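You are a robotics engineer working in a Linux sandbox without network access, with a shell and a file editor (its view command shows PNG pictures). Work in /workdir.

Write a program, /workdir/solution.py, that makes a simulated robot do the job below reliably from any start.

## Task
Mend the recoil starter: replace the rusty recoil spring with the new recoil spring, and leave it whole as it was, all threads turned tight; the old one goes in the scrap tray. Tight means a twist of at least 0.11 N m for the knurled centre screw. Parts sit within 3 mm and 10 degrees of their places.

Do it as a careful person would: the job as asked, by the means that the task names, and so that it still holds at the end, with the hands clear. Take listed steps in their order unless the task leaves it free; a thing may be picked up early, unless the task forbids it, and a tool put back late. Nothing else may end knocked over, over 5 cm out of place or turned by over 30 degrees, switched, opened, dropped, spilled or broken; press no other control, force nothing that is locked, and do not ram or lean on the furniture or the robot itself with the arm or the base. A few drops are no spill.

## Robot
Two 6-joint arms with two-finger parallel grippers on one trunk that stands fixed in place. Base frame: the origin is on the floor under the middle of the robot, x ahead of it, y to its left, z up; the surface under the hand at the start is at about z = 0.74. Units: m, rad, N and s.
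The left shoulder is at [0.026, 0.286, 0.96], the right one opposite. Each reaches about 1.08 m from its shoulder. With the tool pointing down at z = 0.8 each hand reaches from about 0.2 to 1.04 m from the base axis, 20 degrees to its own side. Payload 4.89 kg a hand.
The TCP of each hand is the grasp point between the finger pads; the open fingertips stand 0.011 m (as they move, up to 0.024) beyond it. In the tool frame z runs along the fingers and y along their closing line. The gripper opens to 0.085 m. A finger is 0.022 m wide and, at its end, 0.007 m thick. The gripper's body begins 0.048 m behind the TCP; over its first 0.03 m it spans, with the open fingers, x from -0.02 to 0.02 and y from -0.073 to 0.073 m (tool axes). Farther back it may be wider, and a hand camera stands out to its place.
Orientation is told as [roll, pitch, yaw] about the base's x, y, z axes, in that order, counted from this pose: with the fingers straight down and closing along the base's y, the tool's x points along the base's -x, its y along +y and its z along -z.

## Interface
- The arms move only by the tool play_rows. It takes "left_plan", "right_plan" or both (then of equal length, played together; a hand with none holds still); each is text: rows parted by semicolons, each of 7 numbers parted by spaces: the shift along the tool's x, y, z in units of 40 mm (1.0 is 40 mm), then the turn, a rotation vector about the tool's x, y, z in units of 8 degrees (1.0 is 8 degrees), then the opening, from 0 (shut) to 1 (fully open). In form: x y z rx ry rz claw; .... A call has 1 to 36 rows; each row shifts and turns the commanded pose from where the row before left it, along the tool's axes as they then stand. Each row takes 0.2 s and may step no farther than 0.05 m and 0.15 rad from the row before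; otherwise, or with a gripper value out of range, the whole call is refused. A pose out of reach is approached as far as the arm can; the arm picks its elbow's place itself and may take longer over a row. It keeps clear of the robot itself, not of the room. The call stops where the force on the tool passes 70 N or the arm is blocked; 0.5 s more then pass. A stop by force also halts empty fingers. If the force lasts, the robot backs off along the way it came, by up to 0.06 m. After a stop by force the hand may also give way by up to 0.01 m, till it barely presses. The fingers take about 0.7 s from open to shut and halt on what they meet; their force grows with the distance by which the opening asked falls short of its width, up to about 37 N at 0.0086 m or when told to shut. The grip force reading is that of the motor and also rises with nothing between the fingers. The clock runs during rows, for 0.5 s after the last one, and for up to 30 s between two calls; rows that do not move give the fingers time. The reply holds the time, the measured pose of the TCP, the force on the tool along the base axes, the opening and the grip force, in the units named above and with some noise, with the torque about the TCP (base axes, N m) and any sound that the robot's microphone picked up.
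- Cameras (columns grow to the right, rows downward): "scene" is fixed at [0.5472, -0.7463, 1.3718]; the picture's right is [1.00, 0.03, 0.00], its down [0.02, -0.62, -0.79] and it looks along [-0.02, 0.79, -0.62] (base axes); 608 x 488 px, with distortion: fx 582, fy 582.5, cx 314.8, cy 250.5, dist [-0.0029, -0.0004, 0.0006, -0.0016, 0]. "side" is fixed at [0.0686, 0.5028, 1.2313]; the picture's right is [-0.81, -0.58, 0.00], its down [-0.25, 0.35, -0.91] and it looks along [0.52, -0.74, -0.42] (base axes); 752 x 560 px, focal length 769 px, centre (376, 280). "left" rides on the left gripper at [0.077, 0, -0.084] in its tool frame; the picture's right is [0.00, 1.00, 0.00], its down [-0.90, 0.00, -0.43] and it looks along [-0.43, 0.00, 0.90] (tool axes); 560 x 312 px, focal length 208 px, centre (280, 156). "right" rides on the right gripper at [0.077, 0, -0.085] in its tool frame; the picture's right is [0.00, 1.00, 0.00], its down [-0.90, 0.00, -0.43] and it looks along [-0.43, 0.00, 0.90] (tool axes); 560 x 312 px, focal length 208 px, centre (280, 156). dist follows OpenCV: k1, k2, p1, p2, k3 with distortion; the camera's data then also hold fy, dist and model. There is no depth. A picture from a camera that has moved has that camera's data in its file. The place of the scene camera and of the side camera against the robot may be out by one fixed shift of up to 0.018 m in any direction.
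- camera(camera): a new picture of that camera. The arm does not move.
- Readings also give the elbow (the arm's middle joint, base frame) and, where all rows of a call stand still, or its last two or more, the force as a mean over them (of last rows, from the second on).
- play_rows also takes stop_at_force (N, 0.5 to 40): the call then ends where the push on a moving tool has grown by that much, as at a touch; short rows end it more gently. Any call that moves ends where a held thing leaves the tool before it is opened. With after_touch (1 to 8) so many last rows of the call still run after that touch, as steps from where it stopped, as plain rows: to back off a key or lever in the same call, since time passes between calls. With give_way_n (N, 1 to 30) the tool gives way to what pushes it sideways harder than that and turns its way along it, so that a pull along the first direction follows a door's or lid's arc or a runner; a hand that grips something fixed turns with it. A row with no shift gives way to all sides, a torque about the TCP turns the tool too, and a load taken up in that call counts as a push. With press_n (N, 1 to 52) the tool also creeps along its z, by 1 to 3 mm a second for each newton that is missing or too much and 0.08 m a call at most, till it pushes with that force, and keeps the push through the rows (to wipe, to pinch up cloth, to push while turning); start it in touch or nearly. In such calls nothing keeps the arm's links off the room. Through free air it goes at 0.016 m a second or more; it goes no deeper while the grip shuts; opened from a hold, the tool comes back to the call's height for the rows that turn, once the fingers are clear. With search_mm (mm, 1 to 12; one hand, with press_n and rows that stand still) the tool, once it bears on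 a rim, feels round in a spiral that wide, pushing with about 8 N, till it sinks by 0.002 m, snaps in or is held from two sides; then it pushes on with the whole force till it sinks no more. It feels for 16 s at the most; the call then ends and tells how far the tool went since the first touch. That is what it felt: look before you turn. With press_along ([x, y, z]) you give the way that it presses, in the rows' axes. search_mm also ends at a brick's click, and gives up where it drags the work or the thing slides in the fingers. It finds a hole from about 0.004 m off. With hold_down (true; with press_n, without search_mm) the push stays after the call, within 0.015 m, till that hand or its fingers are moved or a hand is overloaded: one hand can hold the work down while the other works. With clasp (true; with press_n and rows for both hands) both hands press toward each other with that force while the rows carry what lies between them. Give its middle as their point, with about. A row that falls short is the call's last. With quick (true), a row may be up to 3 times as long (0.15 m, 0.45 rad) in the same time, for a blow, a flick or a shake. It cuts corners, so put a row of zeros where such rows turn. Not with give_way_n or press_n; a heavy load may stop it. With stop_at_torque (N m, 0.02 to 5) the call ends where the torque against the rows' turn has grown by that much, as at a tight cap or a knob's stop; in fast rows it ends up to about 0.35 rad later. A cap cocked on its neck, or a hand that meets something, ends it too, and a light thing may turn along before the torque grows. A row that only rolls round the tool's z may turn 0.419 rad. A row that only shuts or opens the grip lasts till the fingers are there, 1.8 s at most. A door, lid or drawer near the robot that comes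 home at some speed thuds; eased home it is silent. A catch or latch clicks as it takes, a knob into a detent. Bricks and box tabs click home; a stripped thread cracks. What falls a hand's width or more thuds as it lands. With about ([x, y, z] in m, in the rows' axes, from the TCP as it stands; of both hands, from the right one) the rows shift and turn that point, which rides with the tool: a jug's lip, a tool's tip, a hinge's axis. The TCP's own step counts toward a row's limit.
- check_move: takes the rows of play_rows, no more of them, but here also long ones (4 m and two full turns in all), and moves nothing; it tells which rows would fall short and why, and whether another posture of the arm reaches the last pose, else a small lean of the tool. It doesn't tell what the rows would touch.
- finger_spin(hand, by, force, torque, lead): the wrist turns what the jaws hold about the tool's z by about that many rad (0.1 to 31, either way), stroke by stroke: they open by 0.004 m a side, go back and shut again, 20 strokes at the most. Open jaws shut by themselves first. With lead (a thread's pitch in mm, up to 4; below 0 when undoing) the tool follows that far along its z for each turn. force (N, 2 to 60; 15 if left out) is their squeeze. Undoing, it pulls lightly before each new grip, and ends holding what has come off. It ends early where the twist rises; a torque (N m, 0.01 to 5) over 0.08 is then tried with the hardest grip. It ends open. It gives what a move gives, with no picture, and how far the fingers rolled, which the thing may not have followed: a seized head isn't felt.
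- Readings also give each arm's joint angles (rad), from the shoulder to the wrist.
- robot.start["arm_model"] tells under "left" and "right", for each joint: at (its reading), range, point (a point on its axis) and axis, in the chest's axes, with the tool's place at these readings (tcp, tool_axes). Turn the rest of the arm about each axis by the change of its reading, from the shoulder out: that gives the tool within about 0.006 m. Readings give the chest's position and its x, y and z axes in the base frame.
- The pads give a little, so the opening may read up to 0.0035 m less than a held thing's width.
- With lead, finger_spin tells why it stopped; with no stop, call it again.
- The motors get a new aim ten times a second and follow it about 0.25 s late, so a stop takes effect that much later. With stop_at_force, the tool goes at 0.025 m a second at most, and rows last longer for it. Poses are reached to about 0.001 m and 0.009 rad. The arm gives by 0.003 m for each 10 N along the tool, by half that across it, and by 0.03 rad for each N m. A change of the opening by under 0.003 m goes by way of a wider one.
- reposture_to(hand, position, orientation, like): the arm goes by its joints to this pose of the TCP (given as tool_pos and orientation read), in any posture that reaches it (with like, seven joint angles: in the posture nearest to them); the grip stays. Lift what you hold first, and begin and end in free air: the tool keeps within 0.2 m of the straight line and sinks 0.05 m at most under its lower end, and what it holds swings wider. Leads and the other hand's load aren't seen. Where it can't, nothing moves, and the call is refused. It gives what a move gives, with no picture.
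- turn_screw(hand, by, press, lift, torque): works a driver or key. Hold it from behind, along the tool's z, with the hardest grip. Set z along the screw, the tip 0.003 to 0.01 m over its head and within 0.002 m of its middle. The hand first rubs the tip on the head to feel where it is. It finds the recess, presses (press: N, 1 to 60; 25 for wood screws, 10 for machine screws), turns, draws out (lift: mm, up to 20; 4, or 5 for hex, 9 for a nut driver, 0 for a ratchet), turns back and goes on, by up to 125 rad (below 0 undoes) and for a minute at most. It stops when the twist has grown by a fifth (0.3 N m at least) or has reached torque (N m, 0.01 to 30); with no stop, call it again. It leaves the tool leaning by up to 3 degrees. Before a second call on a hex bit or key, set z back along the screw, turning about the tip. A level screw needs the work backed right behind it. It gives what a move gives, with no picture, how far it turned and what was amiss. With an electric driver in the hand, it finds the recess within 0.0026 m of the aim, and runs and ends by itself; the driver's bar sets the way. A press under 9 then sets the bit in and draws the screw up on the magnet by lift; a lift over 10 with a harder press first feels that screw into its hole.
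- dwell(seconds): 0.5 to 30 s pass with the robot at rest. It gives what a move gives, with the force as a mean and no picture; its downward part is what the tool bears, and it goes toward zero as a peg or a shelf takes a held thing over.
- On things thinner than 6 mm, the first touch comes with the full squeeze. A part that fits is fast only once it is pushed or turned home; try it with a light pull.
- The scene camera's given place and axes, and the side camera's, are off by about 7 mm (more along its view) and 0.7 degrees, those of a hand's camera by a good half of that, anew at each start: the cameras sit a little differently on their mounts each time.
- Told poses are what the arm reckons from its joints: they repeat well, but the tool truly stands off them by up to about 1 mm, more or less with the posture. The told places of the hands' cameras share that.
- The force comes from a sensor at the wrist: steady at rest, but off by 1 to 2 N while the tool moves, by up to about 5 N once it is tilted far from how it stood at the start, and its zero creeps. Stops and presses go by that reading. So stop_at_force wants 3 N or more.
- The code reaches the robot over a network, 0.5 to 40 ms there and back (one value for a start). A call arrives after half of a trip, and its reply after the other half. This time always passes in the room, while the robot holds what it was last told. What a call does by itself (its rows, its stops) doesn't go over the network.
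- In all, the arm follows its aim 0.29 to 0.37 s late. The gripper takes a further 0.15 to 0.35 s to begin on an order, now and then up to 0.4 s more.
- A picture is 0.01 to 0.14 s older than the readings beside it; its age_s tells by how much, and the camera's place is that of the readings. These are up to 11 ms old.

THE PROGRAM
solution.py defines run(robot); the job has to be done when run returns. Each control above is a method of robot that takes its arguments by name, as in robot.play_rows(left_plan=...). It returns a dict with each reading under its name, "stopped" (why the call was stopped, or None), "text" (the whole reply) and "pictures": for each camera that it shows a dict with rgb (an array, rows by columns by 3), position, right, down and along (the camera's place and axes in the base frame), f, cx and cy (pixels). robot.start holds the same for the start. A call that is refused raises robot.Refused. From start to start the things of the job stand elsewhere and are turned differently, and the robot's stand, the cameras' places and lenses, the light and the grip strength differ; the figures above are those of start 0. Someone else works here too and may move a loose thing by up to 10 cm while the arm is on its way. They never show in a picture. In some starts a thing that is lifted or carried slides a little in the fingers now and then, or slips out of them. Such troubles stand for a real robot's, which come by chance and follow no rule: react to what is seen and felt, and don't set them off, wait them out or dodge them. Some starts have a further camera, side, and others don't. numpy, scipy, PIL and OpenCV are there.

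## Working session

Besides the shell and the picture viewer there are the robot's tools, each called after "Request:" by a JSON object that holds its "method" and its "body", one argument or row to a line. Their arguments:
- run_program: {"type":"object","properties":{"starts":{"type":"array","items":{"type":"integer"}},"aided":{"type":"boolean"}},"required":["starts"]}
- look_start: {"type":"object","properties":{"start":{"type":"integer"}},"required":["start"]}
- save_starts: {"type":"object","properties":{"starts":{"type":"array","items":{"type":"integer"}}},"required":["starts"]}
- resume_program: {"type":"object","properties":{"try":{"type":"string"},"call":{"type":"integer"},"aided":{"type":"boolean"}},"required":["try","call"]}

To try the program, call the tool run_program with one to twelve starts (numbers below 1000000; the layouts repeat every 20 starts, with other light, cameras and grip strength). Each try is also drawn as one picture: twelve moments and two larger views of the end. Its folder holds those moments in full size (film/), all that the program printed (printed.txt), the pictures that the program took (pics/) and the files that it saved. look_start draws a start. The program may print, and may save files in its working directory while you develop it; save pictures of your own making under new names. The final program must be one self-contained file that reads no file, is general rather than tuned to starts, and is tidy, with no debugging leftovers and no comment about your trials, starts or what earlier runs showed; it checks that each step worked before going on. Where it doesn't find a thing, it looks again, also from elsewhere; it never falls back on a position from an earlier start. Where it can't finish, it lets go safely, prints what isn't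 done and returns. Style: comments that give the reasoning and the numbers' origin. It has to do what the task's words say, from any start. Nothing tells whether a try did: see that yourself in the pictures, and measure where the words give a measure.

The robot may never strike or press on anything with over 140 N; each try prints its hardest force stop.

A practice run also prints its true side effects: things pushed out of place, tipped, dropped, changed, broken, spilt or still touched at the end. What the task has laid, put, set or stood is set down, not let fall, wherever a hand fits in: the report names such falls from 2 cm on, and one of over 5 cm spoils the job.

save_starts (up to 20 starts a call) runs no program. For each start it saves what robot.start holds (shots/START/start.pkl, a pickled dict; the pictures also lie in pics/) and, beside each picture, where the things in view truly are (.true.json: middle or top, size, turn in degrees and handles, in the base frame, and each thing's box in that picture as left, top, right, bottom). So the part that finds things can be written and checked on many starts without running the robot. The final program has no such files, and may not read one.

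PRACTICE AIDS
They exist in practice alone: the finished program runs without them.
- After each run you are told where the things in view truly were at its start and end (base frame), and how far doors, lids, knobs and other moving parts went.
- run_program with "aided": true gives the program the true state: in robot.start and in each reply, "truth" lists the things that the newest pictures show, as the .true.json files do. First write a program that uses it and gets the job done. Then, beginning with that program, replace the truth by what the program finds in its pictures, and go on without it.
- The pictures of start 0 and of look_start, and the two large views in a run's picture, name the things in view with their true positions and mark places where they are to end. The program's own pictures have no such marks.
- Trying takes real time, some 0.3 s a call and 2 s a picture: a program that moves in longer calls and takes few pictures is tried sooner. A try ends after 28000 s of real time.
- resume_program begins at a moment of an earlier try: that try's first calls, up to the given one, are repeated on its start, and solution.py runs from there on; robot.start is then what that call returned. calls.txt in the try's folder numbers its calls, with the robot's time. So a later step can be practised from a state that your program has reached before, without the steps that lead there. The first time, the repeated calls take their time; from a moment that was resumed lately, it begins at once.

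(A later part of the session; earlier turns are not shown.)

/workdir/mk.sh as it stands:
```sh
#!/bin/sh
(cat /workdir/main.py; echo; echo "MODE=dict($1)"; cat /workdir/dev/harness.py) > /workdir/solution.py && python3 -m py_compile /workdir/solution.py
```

Request:
{"method": "run_program", "body": {
  "starts": [450,451,452,453,454,455,456,457,458,459]
}}

```text
start 450: the program ran to its end; ended at 722 s after 217 calls; force stops 0; side effects: none; picture: runs/060_start450/film.png
truly, at the start (base frame, m): new recoil spring middle [0.504, 0.193, 0.747], turned 23.0 degrees; rope reel middle [0.66, 0.17, 0.785], turned -90.0 degrees; yellow starter pawl middle [0.66, 0.152, 0.8], turned -90.0 degrees; yellow starter pawl middle [0.66, 0.188, 0.8], turned 90.0 degrees; friction coil middle [0.66, 0.17, 0.801], turned -90.0 degrees; cam plate middle [0.66, 0.17, 0.815], turned -90.0 degrees; knurled centre screw middle [0.66, 0.17, 0.823], turned -90.0 degrees; scrap tray top [0.62, -0.135, 0.744], turned 90.0 degrees; scrap tray middle [0.62, -0.135, 0.754], turned -90.0 degrees; bronze pivot bush middle [0.69, -0.47, 0.757], turned -90.0 degrees; rubber damper middle [0.748, -0.47, 0.756], turned -90.0 degrees
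truly, at the end (base frame, m): new recoil spring middle [0.66, 0.17, 0.761], turned 23.0 degrees; rope reel middle [0.66, 0.17, 0.785], turned -90.0 degrees; yellow starter pawl middle [0.66, 0.152, 0.8], turned -90.0 degrees; yellow starter pawl middle [0.66, 0.189, 0.8], turned 90.0 degrees; friction coil middle [0.66, 0.17, 0.801], turned -90.0 degrees; cam plate middle [0.661, 0.17, 0.815], turned -90.0 degrees; knurled centre screw middle [0.66, 0.17, 0.823], turned 81.0 degrees; rusty recoil spring middle [0.62, -0.137, 0.75], turned -90.0 degrees; scrap tray top [0.62, -0.135, 0.744], turned 90.0 degrees; starter leaflet middle [0.974, 0.14, 0.873], turned -94.0 degrees; scrap tray middle [0.62, -0.135, 0.754], turned -90.0 degrees
The starter is mended, and the rusty spring is in the scrap tray.

start 451: the program ran to its end; ended at 715 s after 210 calls; force stops 0; side effects: none; picture: runs/060_start451/film.png
truly, at the start (base frame, m): new recoil spring middle [0.341, 0.043, 0.747], turned -96.0 degrees; rope reel middle [0.51, 0.12, 0.785], turned -90.0 degrees; yellow starter pawl middle [0.51, 0.102, 0.8], turned -90.0 degrees; yellow starter pawl middle [0.51, 0.138, 0.8], turned 90.0 degrees; cam plate middle [0.51, 0.12, 0.815], turned -90.0 degrees; knurled centre screw middle [0.51, 0.12, 0.823], turned -90.0 degrees; scrap tray top [0.47, -0.185, 0.744], turned 90.0 degrees; scrap tray middle [0.47, -0.185, 0.754], turned -90.0 degrees; starter leaflet middle [0.778, 0.114, 0.873], turned -82.0 degrees
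truly, at the end (base frame, m): new recoil spring middle [0.51, 0.119, 0.761], turned -96.0 degrees; rope reel middle [0.51, 0.12, 0.785], turned -90.0 degrees; yellow starter pawl middle [0.51, 0.101, 0.8], turned -90.0 degrees; yellow starter pawl middle [0.509, 0.139, 0.8], turned 90.0 degrees; friction coil middle [0.51, 0.12, 0.801], turned -89.0 degrees; cam plate middle [0.51, 0.12, 0.815], turned -90.0 degrees; knurled centre screw middle [0.51, 0.12, 0.823], turned 81.0 degrees; rusty recoil spring middle [0.469, -0.185, 0.75], turned -90.0 degrees; scrap tray top [0.47, -0.185, 0.744], turned 90.0 degrees; starter leaflet middle [0.778, 0.114, 0.873], turned -82.0 degrees; scrap tray middle [0.47, -0.185, 0.754], turned -90.0 degrees; bronze pivot bush middle [0.54, -0.57, 0.757], turned -90.0 degrees; bronze pivot bush middle [0.54, -0.52, 0.757], turned -90.0 degrees; rubber damper middle [0.598, -0.57, 0.756], turned -90.0 degrees; rubber damper middle [0.598, -0.52, 0.756], turned -90.0 degrees; needle bearing middle [0.656, -0.67, 0.773], turned -90.0 degrees
The starter is mended, and the rusty spring is in the scrap tray.

start 452: the program ran to its end; ended at 705 s after 216 calls; force stops 0; side effects: none; picture: runs/060_start452/film.png
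truly, at the start (base frame, m): new recoil spring middle [0.581, -0.032, 0.747], turned -19.0 degrees; rope reel middle [0.71, 0.12, 0.785], turned -90.0 degrees; yellow starter pawl middle [0.71, 0.102, 0.8], turned -90.0 degrees; yellow starter pawl middle [0.71, 0.138, 0.8], turned 90.0 degrees; friction coil middle [0.71, 0.12, 0.801], turned -90.0 degrees; cam plate middle [0.71, 0.12, 0.815], turned -90.0 degrees; knurled centre screw middle [0.71, 0.12, 0.823], turned -90.0 degrees; scrap tray top [0.67, -0.185, 0.744], turned 90.0 degrees; scrap tray middle [0.67, -0.185, 0.754], turned -90.0 degrees; bronze pivot bush middle [0.74, -0.52, 0.757], turned -90.0 degrees; rubber damper middle [0.798, -0.52, 0.756], turned -90.0 degrees; bronze pivot bush middle [0.74, -0.57, 0.757], turned -90.0 degrees
truly, at the end (base frame, m): new recoil spring middle [0.71, 0.12, 0.761], turned -18.0 degrees; rope reel middle [0.71, 0.12, 0.785], turned -90.0 degrees; yellow starter pawl middle [0.711, 0.102, 0.8], turned -90.0 degrees; yellow starter pawl middle [0.71, 0.139, 0.8], turned 90.0 degrees; friction coil middle [0.71, 0.12, 0.801], turned -91.0 degrees; cam plate middle [0.71, 0.12, 0.815], turned -90.0 degrees; knurled centre screw middle [0.71, 0.12, 0.823], turned -172.0 degrees; rusty recoil spring middle [0.669, -0.188, 0.75], turned -90.0 degrees; scrap tray top [0.67, -0.185, 0.744], turned 90.0 degrees; starter leaflet middle [1.026, 0.07, 0.873], turned -102.0 degrees; scrap tray middle [0.67, -0.185, 0.754], turned -90.0 degrees
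The starter is mended, and the rusty spring is in the scrap tray.

start 453: the program ran to its end; ended at 703 s after 254 calls; force stops 0; side effects: none; picture: runs/060_start453/film.png
truly, at the start (base frame, m): new recoil spring middle [0.802, -0.026, 0.747], turned -95.0 degrees; rope reel middle [0.771, 0.163, 0.785], turned -45.0 degrees; yellow starter pawl middle [0.784, 0.15, 0.8], turned -45.0 degrees; yellow starter pawl middle [0.758, 0.176, 0.8], turned 135.0 degrees; cam plate middle [0.771, 0.163, 0.815], turned -45.0 degrees; knurled centre screw middle [0.771, 0.163, 0.823], turned -45.0 degrees; scrap tray top [0.958, -0.081, 0.744], turned 135.0 degrees; starter leaflet middle [0.957, 0.32, 0.873], turned -63.0 degrees
truly, at the end (base frame, m): new recoil spring middle [0.771, 0.163, 0.761], turned -95.0 degrees; rope reel middle [0.771, 0.163, 0.785], turned -45.0 degrees; yellow starter pawl middle [0.784, 0.15, 0.8], turned -45.0 degrees; yellow starter pawl middle [0.757, 0.176, 0.8], turned 135.0 degrees; cam plate middle [0.771, 0.163, 0.815], turned -45.0 degrees; knurled centre screw middle [0.771, 0.163, 0.823], turned 53.0 degrees; rusty recoil spring middle [0.955, -0.079, 0.75], turned -74.0 degrees; scrap tray top [0.958, -0.081, 0.744], turned 135.0 degrees; starter leaflet middle [0.957, 0.32, 0.873], turned -63.0 degrees; scrap tray middle [0.958, -0.081, 0.754], turned -45.0 degrees
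The starter is mended, and the rusty spring is in the scrap tray.

start 454: the program ran to its end; ended at 726 s after 217 calls; force stops 0; side effects: none; picture: runs/060_start454/film.png
truly, at the start (base frame, m): new recoil spring middle [0.389, 0.05, 0.747], turned 16.0 degrees; rope reel middle [0.56, 0.02, 0.785], turned -90.0 degrees; yellow starter pawl middle [0.56, 0.002, 0.8], turned -90.0 degrees; yellow starter pawl middle [0.56, 0.038, 0.8], turned 90.0 degrees; cam plate middle [0.56, 0.02, 0.815], turned -90.0 degrees; knurled centre screw middle [0.56, 0.02, 0.823], turned -90.0 degrees; scrap tray top [0.369, -0.213, 0.744], turned -61.0 degrees; scrap tray middle [0.369, -0.213, 0.754], turned 119.0 degrees
truly, at the end (base frame, m): new recoil spring middle [0.561, 0.02, 0.761], turned 15.0 degrees; rope reel middle [0.56, 0.02, 0.785], turned -90.0 degrees; yellow starter pawl middle [0.56, 0.001, 0.8], turned -90.0 degrees; yellow starter pawl middle [0.559, 0.039, 0.8], turned 90.0 degrees; friction coil middle [0.56, 0.02, 0.801], turned -90.0 degrees; cam plate middle [0.56, 0.02, 0.815], turned -90.0 degrees; knurled centre screw middle [0.56, 0.02, 0.823], turned 80.0 degrees; rusty recoil spring middle [0.368, -0.215, 0.75], turned -90.0 degrees; scrap tray top [0.369, -0.213, 0.744], turned -61.0 degrees; starter leaflet middle [0.897, -0.046, 0.873], turned -106.0 degrees; scrap tray middle [0.369, -0.213, 0.754], turned 119.0 degrees; bronze pivot bush middle [0.59, -0.62, 0.757], turned -90.0 degrees; bronze pivot bush middle [0.59, -0.67, 0.757], turned -90.0 degrees; rubber damper middle [0.648, -0.62, 0.756], turned -90.0 degrees
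The starter is mended, and the rusty spring is in the scrap tray.

start 455: the program ran to its end; ended at 711 s after 222 calls; force stops 0; side effects: none; picture: runs/060_start455/film.png
truly, at the start (base frame, m): new recoil spring middle [0.415, 0.041, 0.747], turned -53.0 degrees; rope reel middle [0.61, 0.12, 0.785], turned -90.0 degrees; yellow starter pawl middle [0.61, 0.102, 0.8], turned -90.0 degrees; yellow starter pawl middle [0.61, 0.139, 0.8], turned 90.0 degrees; cam plate middle [0.61, 0.12, 0.815], turned -90.0 degrees; knurled centre screw middle [0.61, 0.12, 0.823], turned -90.0 degrees; scrap tray top [0.57, -0.185, 0.744], turned 90.0 degrees; scrap tray middle [0.57, -0.185, 0.754], turned -90.0 degrees; starter leaflet middle [0.865, 0.18, 0.873], turned -90.0 degrees
truly, at the end (base frame, m): new recoil spring middle [0.61, 0.12, 0.761], turned -47.0 degrees; rope reel middle [0.61, 0.12, 0.785], turned -90.0 degrees; yellow starter pawl middle [0.61, 0.102, 0.8], turned -90.0 degrees; yellow starter pawl middle [0.61, 0.139, 0.8], turned 90.0 degrees; friction coil middle [0.61, 0.12, 0.801], turned -91.0 degrees; cam plate middle [0.61, 0.121, 0.815], turned -90.0 degrees; knurled centre screw middle [0.61, 0.12, 0.823], turned 78.0 degrees; rusty recoil spring middle [0.569, -0.185, 0.75], turned -90.0 degrees; scrap tray top [0.57, -0.185, 0.744], turned 90.0 degrees; starter leaflet middle [0.865, 0.18, 0.873], turned -90.0 degrees; scrap tray middle [0.57, -0.185, 0.754], turned -90.0 degrees; bronze pivot bush middle [0.64, -0.57, 0.757], turned -90.0 degrees; bronze pivot bush middle [0.64, -0.52, 0.757], turned -90.0 degrees
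The starter is mended, and the rusty spring is in the scrap tray.

start 456: the program ran to its end; ended at 727 s after 215 calls; force stops 0; side effects: none; picture: runs/060_start456/film.png
truly, at the start (base frame, m): new recoil spring middle [0.409, 0.037, 0.747], turned -149.0 degrees; rope reel middle [0.56, 0.07, 0.785], turned -90.0 degrees; yellow starter pawl middle [0.56, 0.052, 0.8], turned -90.0 degrees; yellow starter pawl middle [0.56, 0.088, 0.8], turned 90.0 degrees; friction coil middle [0.56, 0.07, 0.801], turned -90.0 degrees; cam plate middle [0.56, 0.07, 0.815], turned -90.0 degrees; knurled centre screw middle [0.56, 0.07, 0.823], turned -90.0 degrees; scrap tray top [0.52, -0.235, 0.744], turned 90.0 degrees; scrap tray middle [0.52, -0.235, 0.754], turned -90.0 degrees; starter leaflet middle [0.789, 0.073, 0.873], turned -100.0 degrees
truly, at the end (base frame, m): new recoil spring middle [0.56, 0.07, 0.761], turned -149.0 degrees; rope reel middle [0.56, 0.07, 0.785], turned -90.0 degrees; yellow starter pawl middle [0.561, 0.051, 0.8], turned -90.0 degrees; yellow starter pawl middle [0.56, 0.088, 0.8], turned 90.0 degrees; friction coil middle [0.56, 0.07, 0.801], turned -90.0 degrees; cam plate middle [0.56, 0.07, 0.815], turned -90.0 degrees; knurled centre screw middle [0.56, 0.07, 0.823], turned 66.0 degrees; rusty recoil spring middle [0.52, -0.238, 0.75], turned -90.0 degrees; scrap tray top [0.52, -0.235, 0.744], turned 90.0 degrees; starter leaflet middle [0.789, 0.073, 0.873], turned -100.0 degrees; scrap tray middle [0.52, -0.235, 0.754], turned -90.0 degrees; bronze pivot bush middle [0.59, -0.57, 0.757], turned -90.0 degrees; bronze pivot bush middle [0.59, -0.62, 0.757], turned -90.0 degrees; rubber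 damper middle [0.648, -0.57, 0.756], turned -90.0 degrees; rubber damper middle [0.648, -0.62, 0.756], turned -90.0 degrees
The starter is mended, and the rusty spring is in the scrap tray.

start 457: the program ran to its end; ended at 714 s after 216 calls; force stops 0; side effects: none; picture: runs/060_start457/film.png
truly, at the start (base frame, m): new recoil spring middle [0.305, 0.032, 0.747], turned -70.0 degrees; rope reel middle [0.51, 0.12, 0.785], turned -90.0 degrees; yellow starter pawl middle [0.51, 0.102, 0.8], turned -90.0 degrees; yellow starter pawl middle [0.51, 0.138, 0.8], turned 90.0 degrees; cam plate middle [0.51, 0.12, 0.815], turned -90.0 degrees; knurled centre screw middle [0.51, 0.12, 0.823], turned -90.0 degrees; scrap tray top [0.47, -0.185, 0.744], turned 90.0 degrees; starter leaflet middle [0.717, 0.001, 0.873], turned -100.0 degrees; scrap tray middle [0.47, -0.185, 0.754], turned -90.0 degrees; starter grips carton middle [0.95, 0.45, 0.78], turned -83.0 degrees
truly, at the end (base frame, m): new recoil spring middle [0.51, 0.12, 0.761], turned -71.0 degrees; rope reel middle [0.51, 0.12, 0.785], turned -90.0 degrees; yellow starter pawl middle [0.509, 0.101, 0.8], turned -91.0 degrees; yellow starter pawl middle [0.51, 0.138, 0.8], turned 90.0 degrees; friction coil middle [0.51, 0.12, 0.801], turned -90.0 degrees; cam plate middle [0.51, 0.12, 0.815], turned -90.0 degrees; knurled centre screw middle [0.51, 0.12, 0.823], turned 170.0 degrees; rusty recoil spring middle [0.47, -0.185, 0.75], turned -90.0 degrees; scrap tray top [0.47, -0.185, 0.744], turned 90.0 degrees; starter leaflet middle [0.717, 0.001, 0.873], turned -100.0 degrees; scrap tray middle [0.47, -0.185, 0.754], turned -90.0 degrees; bronze pivot bush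 middle [0.54, -0.57, 0.757], turned -90.0 degrees; bronze pivot bush middle [0.54, -0.52, 0.757], turned -90.0 degrees; rubber damper middle [0.598, -0.52, 0.756], turned -90.0 degrees; needle bearing middle [0.656, -0.67, 0.773], turned -90.0 degrees; blue retaining cap middle [0.656, -0.52, 0.754], turned -90.0 degrees
The starter is mended, and the rusty spring is in the scrap tray.

start 458: the program ran to its end; ended at 974 s after 327 calls; force stops 0; side effects: none; picture: runs/060_start458/film.png
truly, at the start (base frame, m): new recoil spring middle [0.394, 0.029, 0.747], turned -16.0 degrees; rope reel middle [0.51, 0.17, 0.785], turned -90.0 degrees; yellow starter pawl middle [0.51, 0.152, 0.8], turned -90.0 degrees; yellow starter pawl middle [0.51, 0.189, 0.8], turned 90.0 degrees; cam plate middle [0.51, 0.17, 0.815], turned -90.0 degrees; knurled centre screw middle [0.51, 0.17, 0.823], turned -90.0 degrees; scrap tray top [0.47, -0.135, 0.744], turned 90.0 degrees; starter leaflet middle [0.728, 0.091, 0.873], turned -103.0 degrees; scrap tray middle [0.47, -0.135, 0.754], turned -90.0 degrees; starter grips carton middle [0.95, 0.5, 0.78], turned -83.0 degrees
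truly, at the end (base frame, m): new recoil spring middle [0.511, 0.17, 0.761], turned -15.0 degrees; rope reel middle [0.51, 0.17, 0.785], turned -90.0 degrees; yellow starter pawl middle [0.511, 0.151, 0.8], turned -90.0 degrees; yellow starter pawl middle [0.51, 0.189, 0.8], turned 90.0 degrees; friction coil middle [0.51, 0.17, 0.801], turned -90.0 degrees; cam plate middle [0.51, 0.17, 0.815], turned -90.0 degrees; knurled centre screw middle [0.51, 0.17, 0.823], turned 11.0 degrees; rusty recoil spring middle [0.47, -0.135, 0.75], turned -90.0 degrees; scrap tray top [0.47, -0.135, 0.744], turned 90.0 degrees; starter leaflet middle [0.728, 0.091, 0.873], turned -103.0 degrees; scrap tray middle [0.47, -0.135, 0.754], turned -90.0 degrees; bronze pivot bush middle [0.54, -0.52, 0.757], turned -90.0 degrees; bronze pivot bush middle [0.54, -0.47, 0.757], turned -90.0 degrees; rubber damper middle [0.598, -0.52, 0.756], turned -90.0 degrees; rubber damper middle [0.598, -0.47, 0.756], turned -90.0 degrees; needle bearing middle [0.656, -0.62, 0.773], turned -90.0 degrees
Trying again: stopped in row 9 (left hand): the held thing left the tool; the commanded pose is now the measured one.
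Trying again: the centre screw does not stand where it was.
Trying again: the centre screw does not stand where it was.
Trying again: the centre screw does not lift freely.
Trying again: the fingers stopped short of the centre screw.
The starter is mended, and the rusty spring is in the scrap tray.

start 459: the program ran to its end; ended at 711 s after 216 calls; force stops 0; side effects: none; picture: runs/060_start459/film.png
truly, at the start (base frame, m): new recoil spring middle [0.31, 0.114, 0.747], turned -3.0 degrees; rope reel middle [0.51, 0.17, 0.785], turned -90.0 degrees; yellow starter pawl middle [0.51, 0.152, 0.8], turned -90.0 degrees; yellow starter pawl middle [0.51, 0.188, 0.8], turned 90.0 degrees; cam plate middle [0.51, 0.17, 0.815], turned -90.0 degrees; knurled centre screw middle [0.51, 0.17, 0.823], turned -90.0 degrees; scrap tray top [0.47, -0.135, 0.744], turned 90.0 degrees; scrap tray middle [0.47, -0.135, 0.754], turned -90.0 degrees; starter leaflet middle [0.769, 0.142, 0.873], turned -92.0 degrees
truly, at the end (base frame, m): new recoil spring middle [0.511, 0.17, 0.761], turned -3.0 degrees; rope reel middle [0.51, 0.17, 0.785], turned -90.0 degrees; yellow starter pawl middle [0.51, 0.151, 0.8], turned -90.0 degrees; yellow starter pawl middle [0.51, 0.188, 0.8], turned 90.0 degrees; friction coil middle [0.51, 0.17, 0.801], turned -90.0 degrees; cam plate middle [0.511, 0.17, 0.815], turned -90.0 degrees; knurled centre screw middle [0.51, 0.17, 0.823], turned 83.0 degrees; rusty recoil spring middle [0.47, -0.137, 0.75], turned -90.0 degrees; scrap tray top [0.47, -0.135, 0.744], turned 90.0 degrees; starter leaflet middle [0.769, 0.142, 0.873], turned -92.0 degrees; scrap tray middle [0.47, -0.135, 0.754], turned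 -90.0 degrees; bronze pivot bush middle [0.54, -0.52, 0.757], turned -90.0 degrees; bronze pivot bush middle [0.54, -0.47, 0.757], turned -90.0 degrees; rubber damper middle [0.598, -0.52, 0.756], turned -90.0 degrees; rubber damper middle [0.598, -0.47, 0.756], turned -90.0 degrees; needle bearing middle [0.656, -0.62, 0.773], turned -90.0 degrees
The starter is mended, and the rusty spring is in the scrap tray.
```

View /workdir/runs/060_start458/film.png

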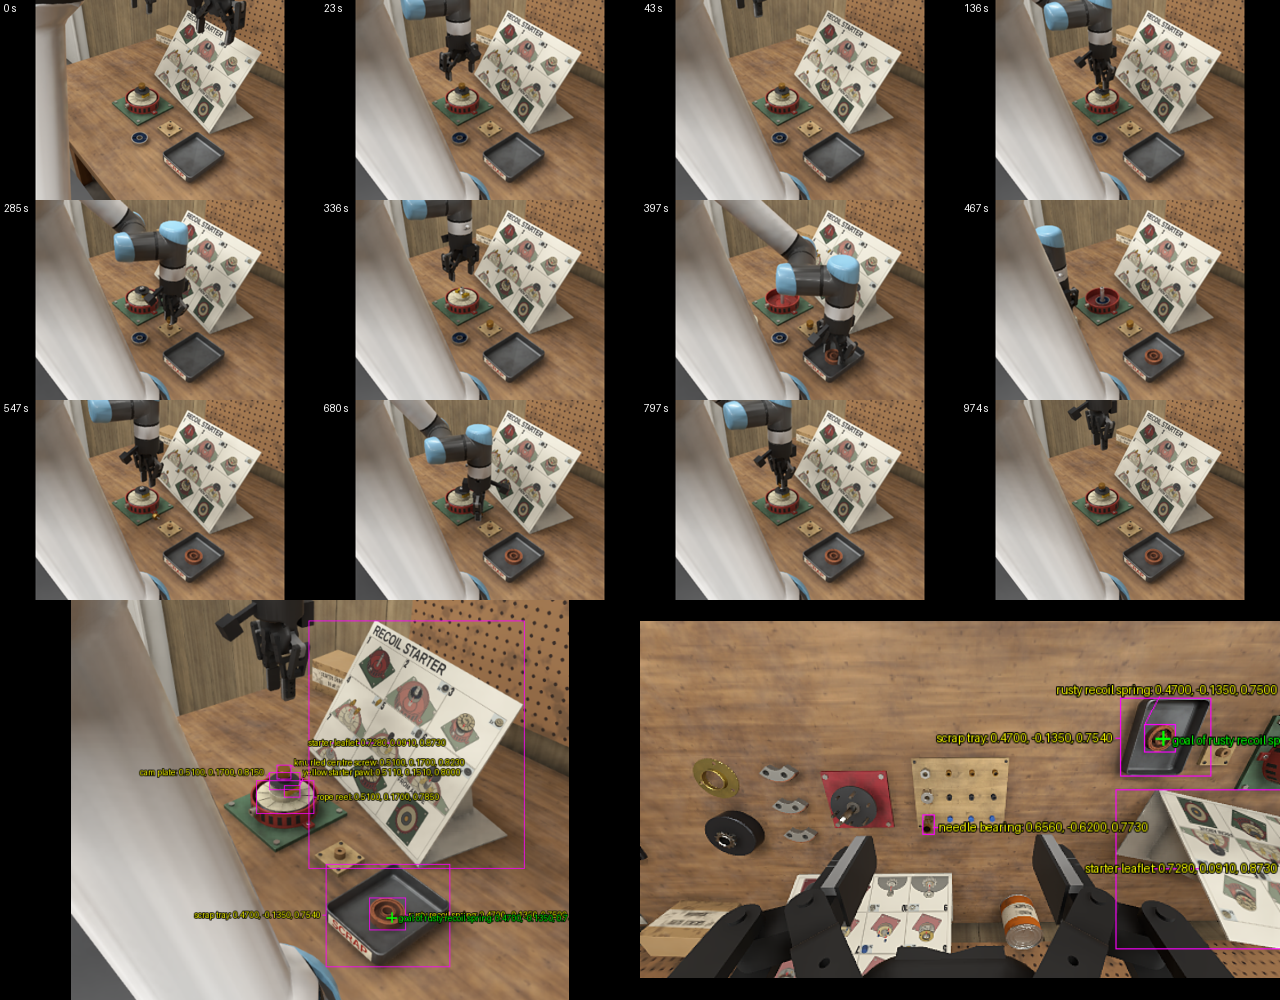

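Request:
{"method": "run_program", "body": {
  "starts": [460,461,462,463,464,465,466,467,468,469]
}}

```text
start 460: the program ran to its end; ended at 315 s after 88 calls; force stops 0; side effects: none; picture: runs/061_start460/film.png
truly, at the start (base frame, m): new recoil spring middle [0.454, 0.042, 0.747], turned -13.0 degrees; rope reel middle [0.61, 0.02, 0.785], turned -90.0 degrees; yellow starter pawl middle [0.61, 0.002, 0.8], turned -90.0 degrees; yellow starter pawl middle [0.61, 0.039, 0.8], turned 90.0 degrees; friction coil middle [0.61, 0.02, 0.801], turned -90.0 degrees; cam plate middle [0.61, 0.02, 0.815], turned -90.0 degrees; knurled centre screw middle [0.61, 0.02, 0.823], turned -90.0 degrees; scrap tray top [0.57, -0.285, 0.744], turned 90.0 degrees; scrap tray middle [0.57, -0.285, 0.754], turned -90.0 degrees; starter leaflet middle [0.849, -0.084, 0.873], turned -77.0 degrees
truly, at the end (base frame, m): new recoil spring middle [0.454, 0.042, 0.747], turned -13.0 degrees; rope reel middle [0.61, 0.02, 0.785], turned -90.0 degrees; yellow starter pawl middle [0.61, 0.002, 0.8], turned -90.0 degrees; yellow starter pawl middle [0.61, 0.039, 0.8], turned 90.0 degrees; friction coil middle [0.61, 0.02, 0.801], turned -90.0 degrees; cam plate middle [0.61, 0.02, 0.815], turned -90.0 degrees; knurled centre screw middle [0.385, 0.016, 0.752], turned -48.0 degrees; scrap tray top [0.57, -0.285, 0.744], turned 90.0 degrees; starter leaflet middle [0.849, -0.084, 0.873], turned -77.0 degrees; scrap tray middle [0.57, -0.285, 0.754], turned -90.0 degrees; bronze pivot bush middle [0.64, -0.62, 0.757], turned -90.0 degrees
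Trying again: stopped in row 11 (left hand): the held thing left the tool; the commanded pose is now the measured one.
Trying again: the centre screw does not stand where it was.
Trying again: the centre screw does not stand where it was.
Stopped: the centre screw is nowhere to be seen within reach. Not done: put the screw in its stand; take the cam plate off; take the reel off; put the rusty spring in the scrap tray; fit the new spring; put the reel back; see that the friction coil is on the post; put the cam plate back; put the screw back and turn it tight.

start 461: the program ran to its end; ended at 764 s after 239 calls; force stops 0; side effects: none; picture: runs/061_start461/film.png
truly, at the start (base frame, m): new recoil spring middle [0.64, -0.095, 0.747], turned -176.0 degrees; rope reel middle [0.71, 0.12, 0.785], turned -90.0 degrees; yellow starter pawl middle [0.71, 0.102, 0.8], turned -90.0 degrees; yellow starter pawl middle [0.71, 0.138, 0.8], turned 90.0 degrees; cam plate middle [0.71, 0.12, 0.815], turned -90.0 degrees; knurled centre screw middle [0.71, 0.12, 0.823], turned -90.0 degrees; scrap tray top [0.506, -0.076, 0.744], turned -88.0 degrees; scrap tray middle [0.506, -0.076, 0.754], turned 92.0 degrees
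truly, at the end (base frame, m): new recoil spring middle [0.71, 0.12, 0.761], turned -168.0 degrees; rope reel middle [0.71, 0.12, 0.785], turned -91.0 degrees; yellow starter pawl middle [0.71, 0.101, 0.8], turned -91.0 degrees; yellow starter pawl middle [0.71, 0.138, 0.8], turned 89.0 degrees; friction coil middle [0.71, 0.12, 0.801], turned -91.0 degrees; cam plate middle [0.71, 0.12, 0.815], turned -95.0 degrees; knurled centre screw middle [0.71, 0.12, 0.823], turned 78.0 degrees; rusty recoil spring middle [0.505, -0.076, 0.75], turned -90.0 degrees; scrap tray top [0.506, -0.076, 0.744], turned -88.0 degrees; starter leaflet middle [0.935, 0.215, 0.873], turned -77.0 degrees; scrap tray middle [0.506, -0.076, 0.754], turned 92.0 degrees
Trying again: the new spring is not in the fingers.
The starter is mended, and the rusty spring is in the scrap tray.

start 462: the program ran to its end; ended at 713 s after 211 calls; force stops 0; side effects: none; picture: runs/061_start462/film.png
truly, at the start (base frame, m): new recoil spring middle [0.431, -0.126, 0.747], turned 6.0 degrees; rope reel middle [0.51, 0.02, 0.785], turned -90.0 degrees; yellow starter pawl middle [0.51, 0.002, 0.8], turned -90.0 degrees; yellow starter pawl middle [0.51, 0.038, 0.8], turned 90.0 degrees; friction coil middle [0.51, 0.02, 0.801], turned -90.0 degrees; cam plate middle [0.51, 0.02, 0.815], turned -90.0 degrees; knurled centre screw middle [0.51, 0.02, 0.823], turned -90.0 degrees; scrap tray top [0.47, -0.285, 0.744], turned 90.0 degrees; blue retaining cap middle [0.656, -0.62, 0.754], turned -90.0 degrees; rubber damper middle [0.598, -0.62, 0.756], turned -90.0 degrees; bronze pivot bush middle [0.54, -0.62, 0.757], turned -90.0 degrees; scrap tray middle [0.47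, -0.285, 0.754], turned -90.0 degrees; blue retaining cap middle [0.656, -0.67, 0.754], turned -90.0 degrees; rubber damper middle [0.598, -0.67, 0.756], turned -90.0 degrees; starter leaflet middle [0.754, -0.097, 0.873], turned -106.0 degrees; bronze pivot bush middle [0.54, -0.67, 0.757], turned -90.0 degrees
truly, at the end (base frame, m): new recoil spring middle [0.51, 0.019, 0.761], turned 6.0 degrees; rope reel middle [0.51, 0.02, 0.785], turned -90.0 degrees; yellow starter pawl middle [0.51, 0.001, 0.8], turned -90.0 degrees; yellow starter pawl middle [0.51, 0.038, 0.8], turned 90.0 degrees; friction coil middle [0.51, 0.02, 0.801], turned -90.0 degrees; cam plate middle [0.509, 0.02, 0.815], turned -90.0 degrees; knurled centre screw middle [0.51, 0.02, 0.823], turned -31.0 degrees; rusty recoil spring middle [0.469, -0.286, 0.75], turned -90.0 degrees; scrap tray top [0.47, -0.285, 0.744], turned 90.0 degrees; starter leaflet middle [0.754, -0.097, 0.873], turned -106.0 degrees; scrap tray middle [0.47, -0.285, 0.754], turned -90.0 degrees; bronze pivot bush middle [0.54, -0.62, 0.757], turned -90.0 degrees; bronze pivot bush middle [0.54, -0.67, 0.757], turned -90.0 degrees; rubber damper middle [0.598, -0.62, 0.756], turned -90.0 degrees; rubber damper middle [0.598, -0.67, 0.756], turned -90.0 degrees
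The starter is mended, and the rusty spring is in the scrap tray.

start 463: the program ran to its end; ended at 706 s after 214 calls; force stops 0; side effects: none; picture: runs/061_start463/film.png
truly, at the start (base frame, m): new recoil spring middle [0.389, -0.006, 0.747], turned 168.0 degrees; rope reel middle [0.56, 0.17, 0.785], turned -90.0 degrees; yellow starter pawl middle [0.56, 0.152, 0.8], turned -90.0 degrees; yellow starter pawl middle [0.56, 0.188, 0.8], turned 90.0 degrees; cam plate middle [0.56, 0.17, 0.815], turned -90.0 degrees; knurled centre screw middle [0.56, 0.17, 0.823], turned -90.0 degrees; scrap tray top [0.52, -0.135, 0.744], turned 90.0 degrees; scrap tray middle [0.52, -0.135, 0.754], turned -90.0 degrees; starter leaflet middle [0.866, 0.128, 0.873], turned -87.0 degrees
truly, at the end (base frame, m): new recoil spring middle [0.56, 0.169, 0.761], turned 167.0 degrees; rope reel middle [0.56, 0.17, 0.785], turned -90.0 degrees; yellow starter pawl middle [0.56, 0.152, 0.8], turned -90.0 degrees; yellow starter pawl middle [0.56, 0.189, 0.8], turned 90.0 degrees; cam plate middle [0.56, 0.17, 0.815], turned -90.0 degrees; knurled centre screw middle [0.56, 0.17, 0.823], turned 9.0 degrees; rusty recoil spring middle [0.521, -0.137, 0.75], turned -90.0 degrees; scrap tray top [0.52, -0.135, 0.744], turned 90.0 degrees; starter leaflet middle [0.866, 0.128, 0.873], turned -87.0 degrees; scrap tray middle [0.52, -0.135, 0.754], turned -90.0 degrees; bronze pivot bush middle [0.59, -0.52, 0.757], turned -90.0 degrees; bronze pivot bush middle [0.59, -0.47, 0.757], turned -90.0 degrees; rubber damper middle [0.648, -0.47, 0.756], turned -90.0 degrees
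The starter is mended, and the rusty spring is in the scrap tray.

start 464: the program ran to its end; ended at 1104 s after 416 calls; force stops 0; side effects: none; picture: runs/061_start464/film.png
truly, at the start (base frame, m): new recoil spring middle [0.375, 0.118, 0.747], turned 137.0 degrees; rope reel middle [0.51, 0.12, 0.785], turned -90.0 degrees; yellow starter pawl middle [0.51, 0.102, 0.8], turned -90.0 degrees; yellow starter pawl middle [0.51, 0.138, 0.8], turned 90.0 degrees; cam plate middle [0.51, 0.12, 0.815], turned -90.0 degrees; knurled centre screw middle [0.51, 0.12, 0.823], turned -90.0 degrees; scrap tray top [0.47, -0.185, 0.744], turned 90.0 degrees; scrap tray middle [0.47, -0.185, 0.754], turned -90.0 degrees; starter leaflet middle [0.784, 0.071, 0.873], turned -99.0 degrees
truly, at the end (base frame, m): new recoil spring middle [0.487, 0.112, 0.779], turned 52.0 degrees; rope reel middle [0.35, -0.02, 0.758], turned -90.0 degrees; yellow starter pawl middle [0.351, -0.039, 0.773], turned -90.0 degrees; yellow starter pawl middle [0.35, -0.002, 0.773], turned 90.0 degrees; friction coil middle [0.35, -0.02, 0.774], turned -90.0 degrees; cam plate middle [0.373, 0.215, 0.746], turned 127.0 degrees; knurled centre screw middle [0.5, -0.045, 0.763], turned -121.0 degrees; rusty recoil spring middle [0.469, -0.187, 0.75], turned -90.0 degrees; scrap tray top [0.47, -0.185, 0.744], turned 90.0 degrees; bronze pivot bush middle [0.54, -0.57, 0.757], turned -90.0 degrees; needle bearing middle [0.656, -0.67, 0.773], turned -90.0 degrees
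Trying again: stopped in row 9 (left hand): the held thing left the tool; the commanded pose is now the measured one.
Trying again: the new spring does not stand where it was.
Trying again: the new spring does not stand where it was.
Trying again: the new spring is not in the fingers.
Trying again: stopped in row 14 (left hand): the held thing left the tool; the commanded pose is now the measured one.
Trying again: the new spring is not in the fingers.
Trying again: stopped in row 17 (left hand): the held thing left the tool; the commanded pose is now the measured one.
Stopped: the new spring cannot be set upright. Not done: fit the new spring; put the reel back; see that the friction coil is on the post; put the cam plate back; put the screw back and turn it tight.

start 465: the program ran to its end; ended at 705 s after 216 calls; force stops 0; side effects: none; picture: runs/061_start465/film.png
truly, at the start (base frame, m): new recoil spring middle [0.314, -0.028, 0.747], turned -146.0 degrees; rope reel middle [0.51, 0.02, 0.785], turned -90.0 degrees; yellow starter pawl middle [0.51, 0.002, 0.8], turned -90.0 degrees; yellow starter pawl middle [0.51, 0.039, 0.8], turned 90.0 degrees; cam plate middle [0.51, 0.02, 0.815], turned -90.0 degrees; knurled centre screw middle [0.51, 0.02, 0.823], turned -90.0 degrees; scrap tray top [0.47, -0.285, 0.744], turned 90.0 degrees; scrap tray middle [0.47, -0.285, 0.754], turned -90.0 degrees; starter leaflet middle [0.797, -0.001, 0.873], turned -78.0 degrees
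truly, at the end (base frame, m): new recoil spring middle [0.51, 0.02, 0.761], turned -145.0 degrees; rope reel middle [0.51, 0.02, 0.785], turned -90.0 degrees; yellow starter pawl middle [0.51, 0.001, 0.8], turned -90.0 degrees; friction coil middle [0.51, 0.02, 0.801], turned -90.0 degrees; cam plate middle [0.51, 0.02, 0.815], turned -90.0 degrees; knurled centre screw middle [0.51, 0.02, 0.823], turned 79.0 degrees; rusty recoil spring middle [0.47, -0.287, 0.75], turned -90.0 degrees; scrap tray top [0.47, -0.285, 0.744], turned 90.0 degrees; starter leaflet middle [0.797, -0.001, 0.873], turned -78.0 degrees; scrap tray middle [0.47, -0.285, 0.754], turned -90.0 degrees; bronze pivot bush middle [0.54, -0.62, 0.757], turned -90.0 degrees; rubber damper middle [0.598, -0.62, 0.756], turned -90.0 degrees; rubber damper middle [0.598, -0.67, 0.756], turned -90.0 degrees
The starter is mended, and the rusty spring is in the scrap tray.

start 466: the program ran to its end; ended at 721 s after 221 calls; force stops 0; side effects: none; picture: runs/061_start466/film.png
truly, at the start (base frame, m): new recoil spring middle [0.386, 0.041, 0.747], turned -140.0 degrees; rope reel middle [0.56, 0.17, 0.785], turned -90.0 degrees; yellow starter pawl middle [0.56, 0.152, 0.8], turned -90.0 degrees; yellow starter pawl middle [0.56, 0.189, 0.8], turned 90.0 degrees; cam plate middle [0.56, 0.17, 0.815], turned -90.0 degrees; knurled centre screw middle [0.56, 0.17, 0.823], turned -90.0 degrees; scrap tray top [0.52, -0.135, 0.744], turned 90.0 degrees; scrap tray middle [0.52, -0.135, 0.754], turned -90.0 degrees
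truly, at the end (base frame, m): new recoil spring middle [0.56, 0.17, 0.761], turned -140.0 degrees; rope reel middle [0.559, 0.17, 0.785], turned -90.0 degrees; yellow starter pawl middle [0.56, 0.152, 0.8], turned -90.0 degrees; yellow starter pawl middle [0.56, 0.189, 0.8], turned 90.0 degrees; friction coil middle [0.56, 0.17, 0.801], turned -90.0 degrees; cam plate middle [0.56, 0.17, 0.815], turned -90.0 degrees; knurled centre screw middle [0.56, 0.17, 0.823], turned 79.0 degrees; rusty recoil spring middle [0.518, -0.135, 0.75], turned -90.0 degrees; scrap tray top [0.52, -0.135, 0.744], turned 90.0 degrees; starter leaflet middle [0.867, 0.076, 0.873], turned -107.0 degrees; scrap tray middle [0.52, -0.135, 0.754], turned -90.0 degrees; bronze pivot bush middle [0.59, -0.52, 0.757], turned -90.0 degrees; bronze pivot bush middle [0.59, -0.47, 0.757], turned -90.0 degrees; rubber damper middle [0.648, -0.52, 0.756], turned -90.0 degrees; rubber damper middle [0.648, -0.47, 0.756], turned -90.0 degrees
The starter is mended, and the rusty spring is in the scrap tray.

start 467: the program ran to its end; ended at 771 s after 240 calls; force stops 0; side effects: none; picture: runs/061_start467/film.png
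truly, at the start (base frame, m): new recoil spring middle [0.473, 0.163, 0.747], turned -139.0 degrees; rope reel middle [0.66, 0.17, 0.785], turned -90.0 degrees; yellow starter pawl middle [0.66, 0.152, 0.8], turned -90.0 degrees; yellow starter pawl middle [0.66, 0.188, 0.8], turned 90.0 degrees; friction coil middle [0.66, 0.17, 0.801], turned -90.0 degrees; cam plate middle [0.66, 0.17, 0.815], turned -90.0 degrees; knurled centre screw middle [0.66, 0.17, 0.823], turned -90.0 degrees; scrap tray top [0.62, -0.135, 0.744], turned 90.0 degrees; scrap tray middle [0.62, -0.135, 0.754], turned -90.0 degrees
truly, at the end (base frame, m): new recoil spring middle [0.66, 0.169, 0.761], turned -138.0 degrees; rope reel middle [0.66, 0.17, 0.785], turned -91.0 degrees; yellow starter pawl middle [0.66, 0.151, 0.8], turned -91.0 degrees; yellow starter pawl middle [0.66, 0.188, 0.8], turned 89.0 degrees; friction coil middle [0.66, 0.17, 0.801], turned -92.0 degrees; cam plate middle [0.66, 0.17, 0.815], turned -90.0 degrees; knurled centre screw middle [0.66, 0.17, 0.823], turned 12.0 degrees; rusty recoil spring middle [0.621, -0.136, 0.75], turned -90.0 degrees; scrap tray top [0.62, -0.135, 0.744], turned 90.0 degrees; starter leaflet middle [0.931, 0.099, 0.873], turned -87.0 degrees; scrap tray middle [0.62, -0.135, 0.754], turned -90.0 degrees
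Trying again: the cam plate is not in the fingers.
The starter is mended, and the rusty spring is in the scrap tray.

start 468: the program ran to its end; ended at 1164 s after 441 calls; force stops 0; side effects: none; picture: runs/061_start468/film.png
truly, at the start (base frame, m): new recoil spring middle [0.344, 0.135, 0.747], turned 15.0 degrees; rope reel middle [0.51, 0.22, 0.785], turned -90.0 degrees; yellow starter pawl middle [0.51, 0.202, 0.8], turned -90.0 degrees; yellow starter pawl middle [0.51, 0.238, 0.8], turned 90.0 degrees; cam plate middle [0.51, 0.22, 0.815], turned -90.0 degrees; knurled centre screw middle [0.51, 0.22, 0.823], turned -90.0 degrees; scrap tray top [0.47, -0.085, 0.744], turned 90.0 degrees; starter leaflet middle [0.764, 0.108, 0.873], turned -82.0 degrees; scrap tray middle [0.47, -0.085, 0.754], turned -90.0 degrees
truly, at the end (base frame, m): new recoil spring middle [0.51, 0.22, 0.761], turned 15.0 degrees; rope reel middle [0.51, 0.22, 0.785], turned -92.0 degrees; yellow starter pawl middle [0.509, 0.201, 0.8], turned -91.0 degrees; yellow starter pawl middle [0.51, 0.238, 0.8], turned 86.0 degrees; friction coil middle [0.51, 0.22, 0.801], turned 3.0 degrees; cam plate middle [0.509, 0.22, 0.815], turned -90.0 degrees; knurled centre screw middle [0.51, 0.22, 0.823], turned 77.0 degrees; rusty recoil spring middle [0.471, -0.086, 0.75], turned -90.0 degrees; scrap tray top [0.47, -0.085, 0.744], turned 90.0 degrees; starter leaflet middle [0.764, 0.108, 0.873], turned -82.0 degrees; scrap tray middle [0.47, -0.085, 0.754], turned -90.0 degrees; bronze pivot bush middle [0.54, -0.47, 0.757], turned -90.0 degrees; bronze pivot bush middle [0.54, -0.42, 0.757], turned -90.0 degrees; rubber damper middle [0.598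, -0.47, 0.756], turned -90.0 degrees; needle bearing middle [0.656, -0.57, 0.773], turned -90.0 degrees; rubber damper middle [0.598, -0.42, 0.756], turned -90.0 degrees
Trying again: stopped in row 9 (left hand): the held thing left the tool; the commanded pose is now the measured one.
Trying again: the centre screw does not stand where it was.
Trying again: the centre screw does not stand where it was.
Trying again: the centre screw is not in the fingers.
Trying again: the centre screw does not stand where it was.
Trying again: the centre screw does not stand where it was.
Trying again: the rope reel is not in the fingers.
The starter is mended, and the rusty spring is in the scrap tray.

start 469: the program ran to its end; ended at 749 s after 235 calls; force stops 0; side effects: none; picture: runs/061_start469/film.png
truly, at the start (base frame, m): new recoil spring middle [0.464, -0.01, 0.747], turned -30.0 degrees; rope reel middle [0.56, 0.17, 0.785], turned -90.0 degrees; yellow starter pawl middle [0.56, 0.152, 0.8], turned -90.0 degrees; yellow starter pawl middle [0.56, 0.188, 0.8], turned 90.0 degrees; cam plate middle [0.56, 0.17, 0.815], turned -90.0 degrees; knurled centre screw middle [0.56, 0.17, 0.823], turned -90.0 degrees; scrap tray top [0.52, -0.135, 0.744], turned 90.0 degrees; scrap tray middle [0.52, -0.135, 0.754], turned -90.0 degrees; starter leaflet middle [0.791, 0.112, 0.873], turned -104.0 degrees; rubber damper middle [0.648, -0.47, 0.756], turned -90.0 degrees; bronze pivot bush middle [0.59, -0.47, 0.757], turned -90.0 degrees; blue retaining cap middle [0.706, -0.47, 0.754], turned -90.0 degrees; rubber damper middle [0.648, -0.52, 0.756], turned -90.0 degrees
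truly, at the end (base frame, m): new recoil spring middle [0.56, 0.171, 0.761], turned -24.0 degrees; rope reel middle [0.56, 0.17, 0.785], turned -92.0 degrees; yellow starter pawl middle [0.56, 0.152, 0.8], turned -92.0 degrees; yellow starter pawl middle [0.561, 0.189, 0.8], turned 88.0 degrees; cam plate middle [0.56, 0.171, 0.815], turned -89.0 degrees; knurled centre screw middle [0.56, 0.17, 0.823], turned 79.0 degrees; rusty recoil spring middle [0.521, -0.136, 0.75], turned -85.0 degrees; scrap tray top [0.52, -0.135, 0.744], turned 90.0 degrees; starter leaflet middle [0.791, 0.112, 0.873], turned -104.0 degrees; scrap tray middle [0.52, -0.135, 0.754], turned -90.0 degrees; bronze pivot bush middle [0.59, -0.52, 0.757], turned -90.0 degrees; bronze pivot bush middle [0.59, -0.47, 0.757], turned -90.0 degrees; rubber damper middle [0.648, -0.52, 0.756], turned -90.0 degrees; rubber damper middle [0.648, -0.47, 0.756], turned -90.0 degrees
Trying again: the cam plate is not in the fingers.
The starter is mended, and the rusty spring is in the scrap tray.
```

```bash
cd /workdir && ./mk.sh ""
```

```text
(no output)
```

Request:
{"method": "run_program", "body": {
  "starts": [460,464],
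  "aided": true
}}

```text
start 460: the program ran to its end; ended at 742 s after 234 calls; force stops 0; side effects: none; picture: runs/062_start460/film.png
truly, at the start (base frame, m): new recoil spring middle [0.454, 0.042, 0.747], turned -13.0 degrees; rope reel middle [0.61, 0.02, 0.785], turned -90.0 degrees; yellow starter pawl middle [0.61, 0.002, 0.8], turned -90.0 degrees; yellow starter pawl middle [0.61, 0.039, 0.8], turned 90.0 degrees; friction coil middle [0.61, 0.02, 0.801], turned -90.0 degrees; cam plate middle [0.61, 0.02, 0.815], turned -90.0 degrees; knurled centre screw middle [0.61, 0.02, 0.823], turned -90.0 degrees; scrap tray top [0.57, -0.285, 0.744], turned 90.0 degrees; scrap tray middle [0.57, -0.285, 0.754], turned -90.0 degrees; starter leaflet middle [0.849, -0.084, 0.873], turned -77.0 degrees
truly, at the end (base frame, m): new recoil spring middle [0.61, 0.02, 0.761], turned -9.0 degrees; rope reel middle [0.61, 0.02, 0.785], turned -90.0 degrees; yellow starter pawl middle [0.61, 0.002, 0.8], turned -91.0 degrees; yellow starter pawl middle [0.61, 0.039, 0.8], turned 90.0 degrees; friction coil middle [0.61, 0.02, 0.801], turned -91.0 degrees; cam plate middle [0.61, 0.02, 0.815], turned -90.0 degrees; knurled centre screw middle [0.61, 0.02, 0.823], turned 76.0 degrees; rusty recoil spring middle [0.571, -0.285, 0.75], turned -90.0 degrees; scrap tray top [0.57, -0.285, 0.744], turned 90.0 degrees; starter leaflet middle [0.849, -0.084, 0.873], turned -77.0 degrees; scrap tray middle [0.57, -0.285, 0.754], turned -90.0 degrees; bronze pivot bush middle [0.64, -0.62, 0.757], turned -90.0 degrees
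Trying again: the new spring is no longer as it was.
The starter is mended, and the rusty spring is in the scrap tray.

start 464: the program ran to its end; ended at 734 s after 225 calls; force stops 0; side effects: none; picture: runs/062_start464/film.png
truly, at the start (base frame, m): new recoil spring middle [0.375, 0.118, 0.747], turned 137.0 degrees; rope reel middle [0.51, 0.12, 0.785], turned -90.0 degrees; yellow starter pawl middle [0.51, 0.102, 0.8], turned -90.0 degrees; yellow starter pawl middle [0.51, 0.138, 0.8], turned 90.0 degrees; cam plate middle [0.51, 0.12, 0.815], turned -90.0 degrees; knurled centre screw middle [0.51, 0.12, 0.823], turned -90.0 degrees; scrap tray top [0.47, -0.185, 0.744], turned 90.0 degrees; scrap tray middle [0.47, -0.185, 0.754], turned -90.0 degrees; starter leaflet middle [0.784, 0.071, 0.873], turned -99.0 degrees
truly, at the end (base frame, m): new recoil spring middle [0.51, 0.12, 0.761], turned 136.0 degrees; rope reel middle [0.51, 0.12, 0.785], turned -91.0 degrees; yellow starter pawl middle [0.51, 0.101, 0.8], turned -91.0 degrees; yellow starter pawl middle [0.511, 0.138, 0.8], turned 89.0 degrees; cam plate middle [0.51, 0.12, 0.815], turned -90.0 degrees; knurled centre screw middle [0.51, 0.12, 0.823], turned 79.0 degrees; rusty recoil spring middle [0.47, -0.188, 0.75], turned -90.0 degrees; scrap tray top [0.47, -0.185, 0.744], turned 90.0 degrees; starter leaflet middle [0.784, 0.071, 0.873], turned -99.0 degrees; scrap tray middle [0.47, -0.185, 0.754], turned -90.0 degrees; bronze pivot bush middle [0.54, -0.57, 0.757], turned -90.0 degrees; bronze pivot bush middle [0.54, -0.52, 0.757], turned -90.0 degrees; rubber damper middle [0.598, -0.57, 0.756], turned -90.0 degrees; rubber damper middle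 [0.598, -0.52, 0.756], turned -90.0 degrees; needle bearing middle [0.656, -0.67, 0.773], turned -90.0 degrees; blue retaining cap middle [0.656, -0.57, 0.754], turned -90.0 degrees
The starter is mended, and the rusty spring is in the scrap tray.
```

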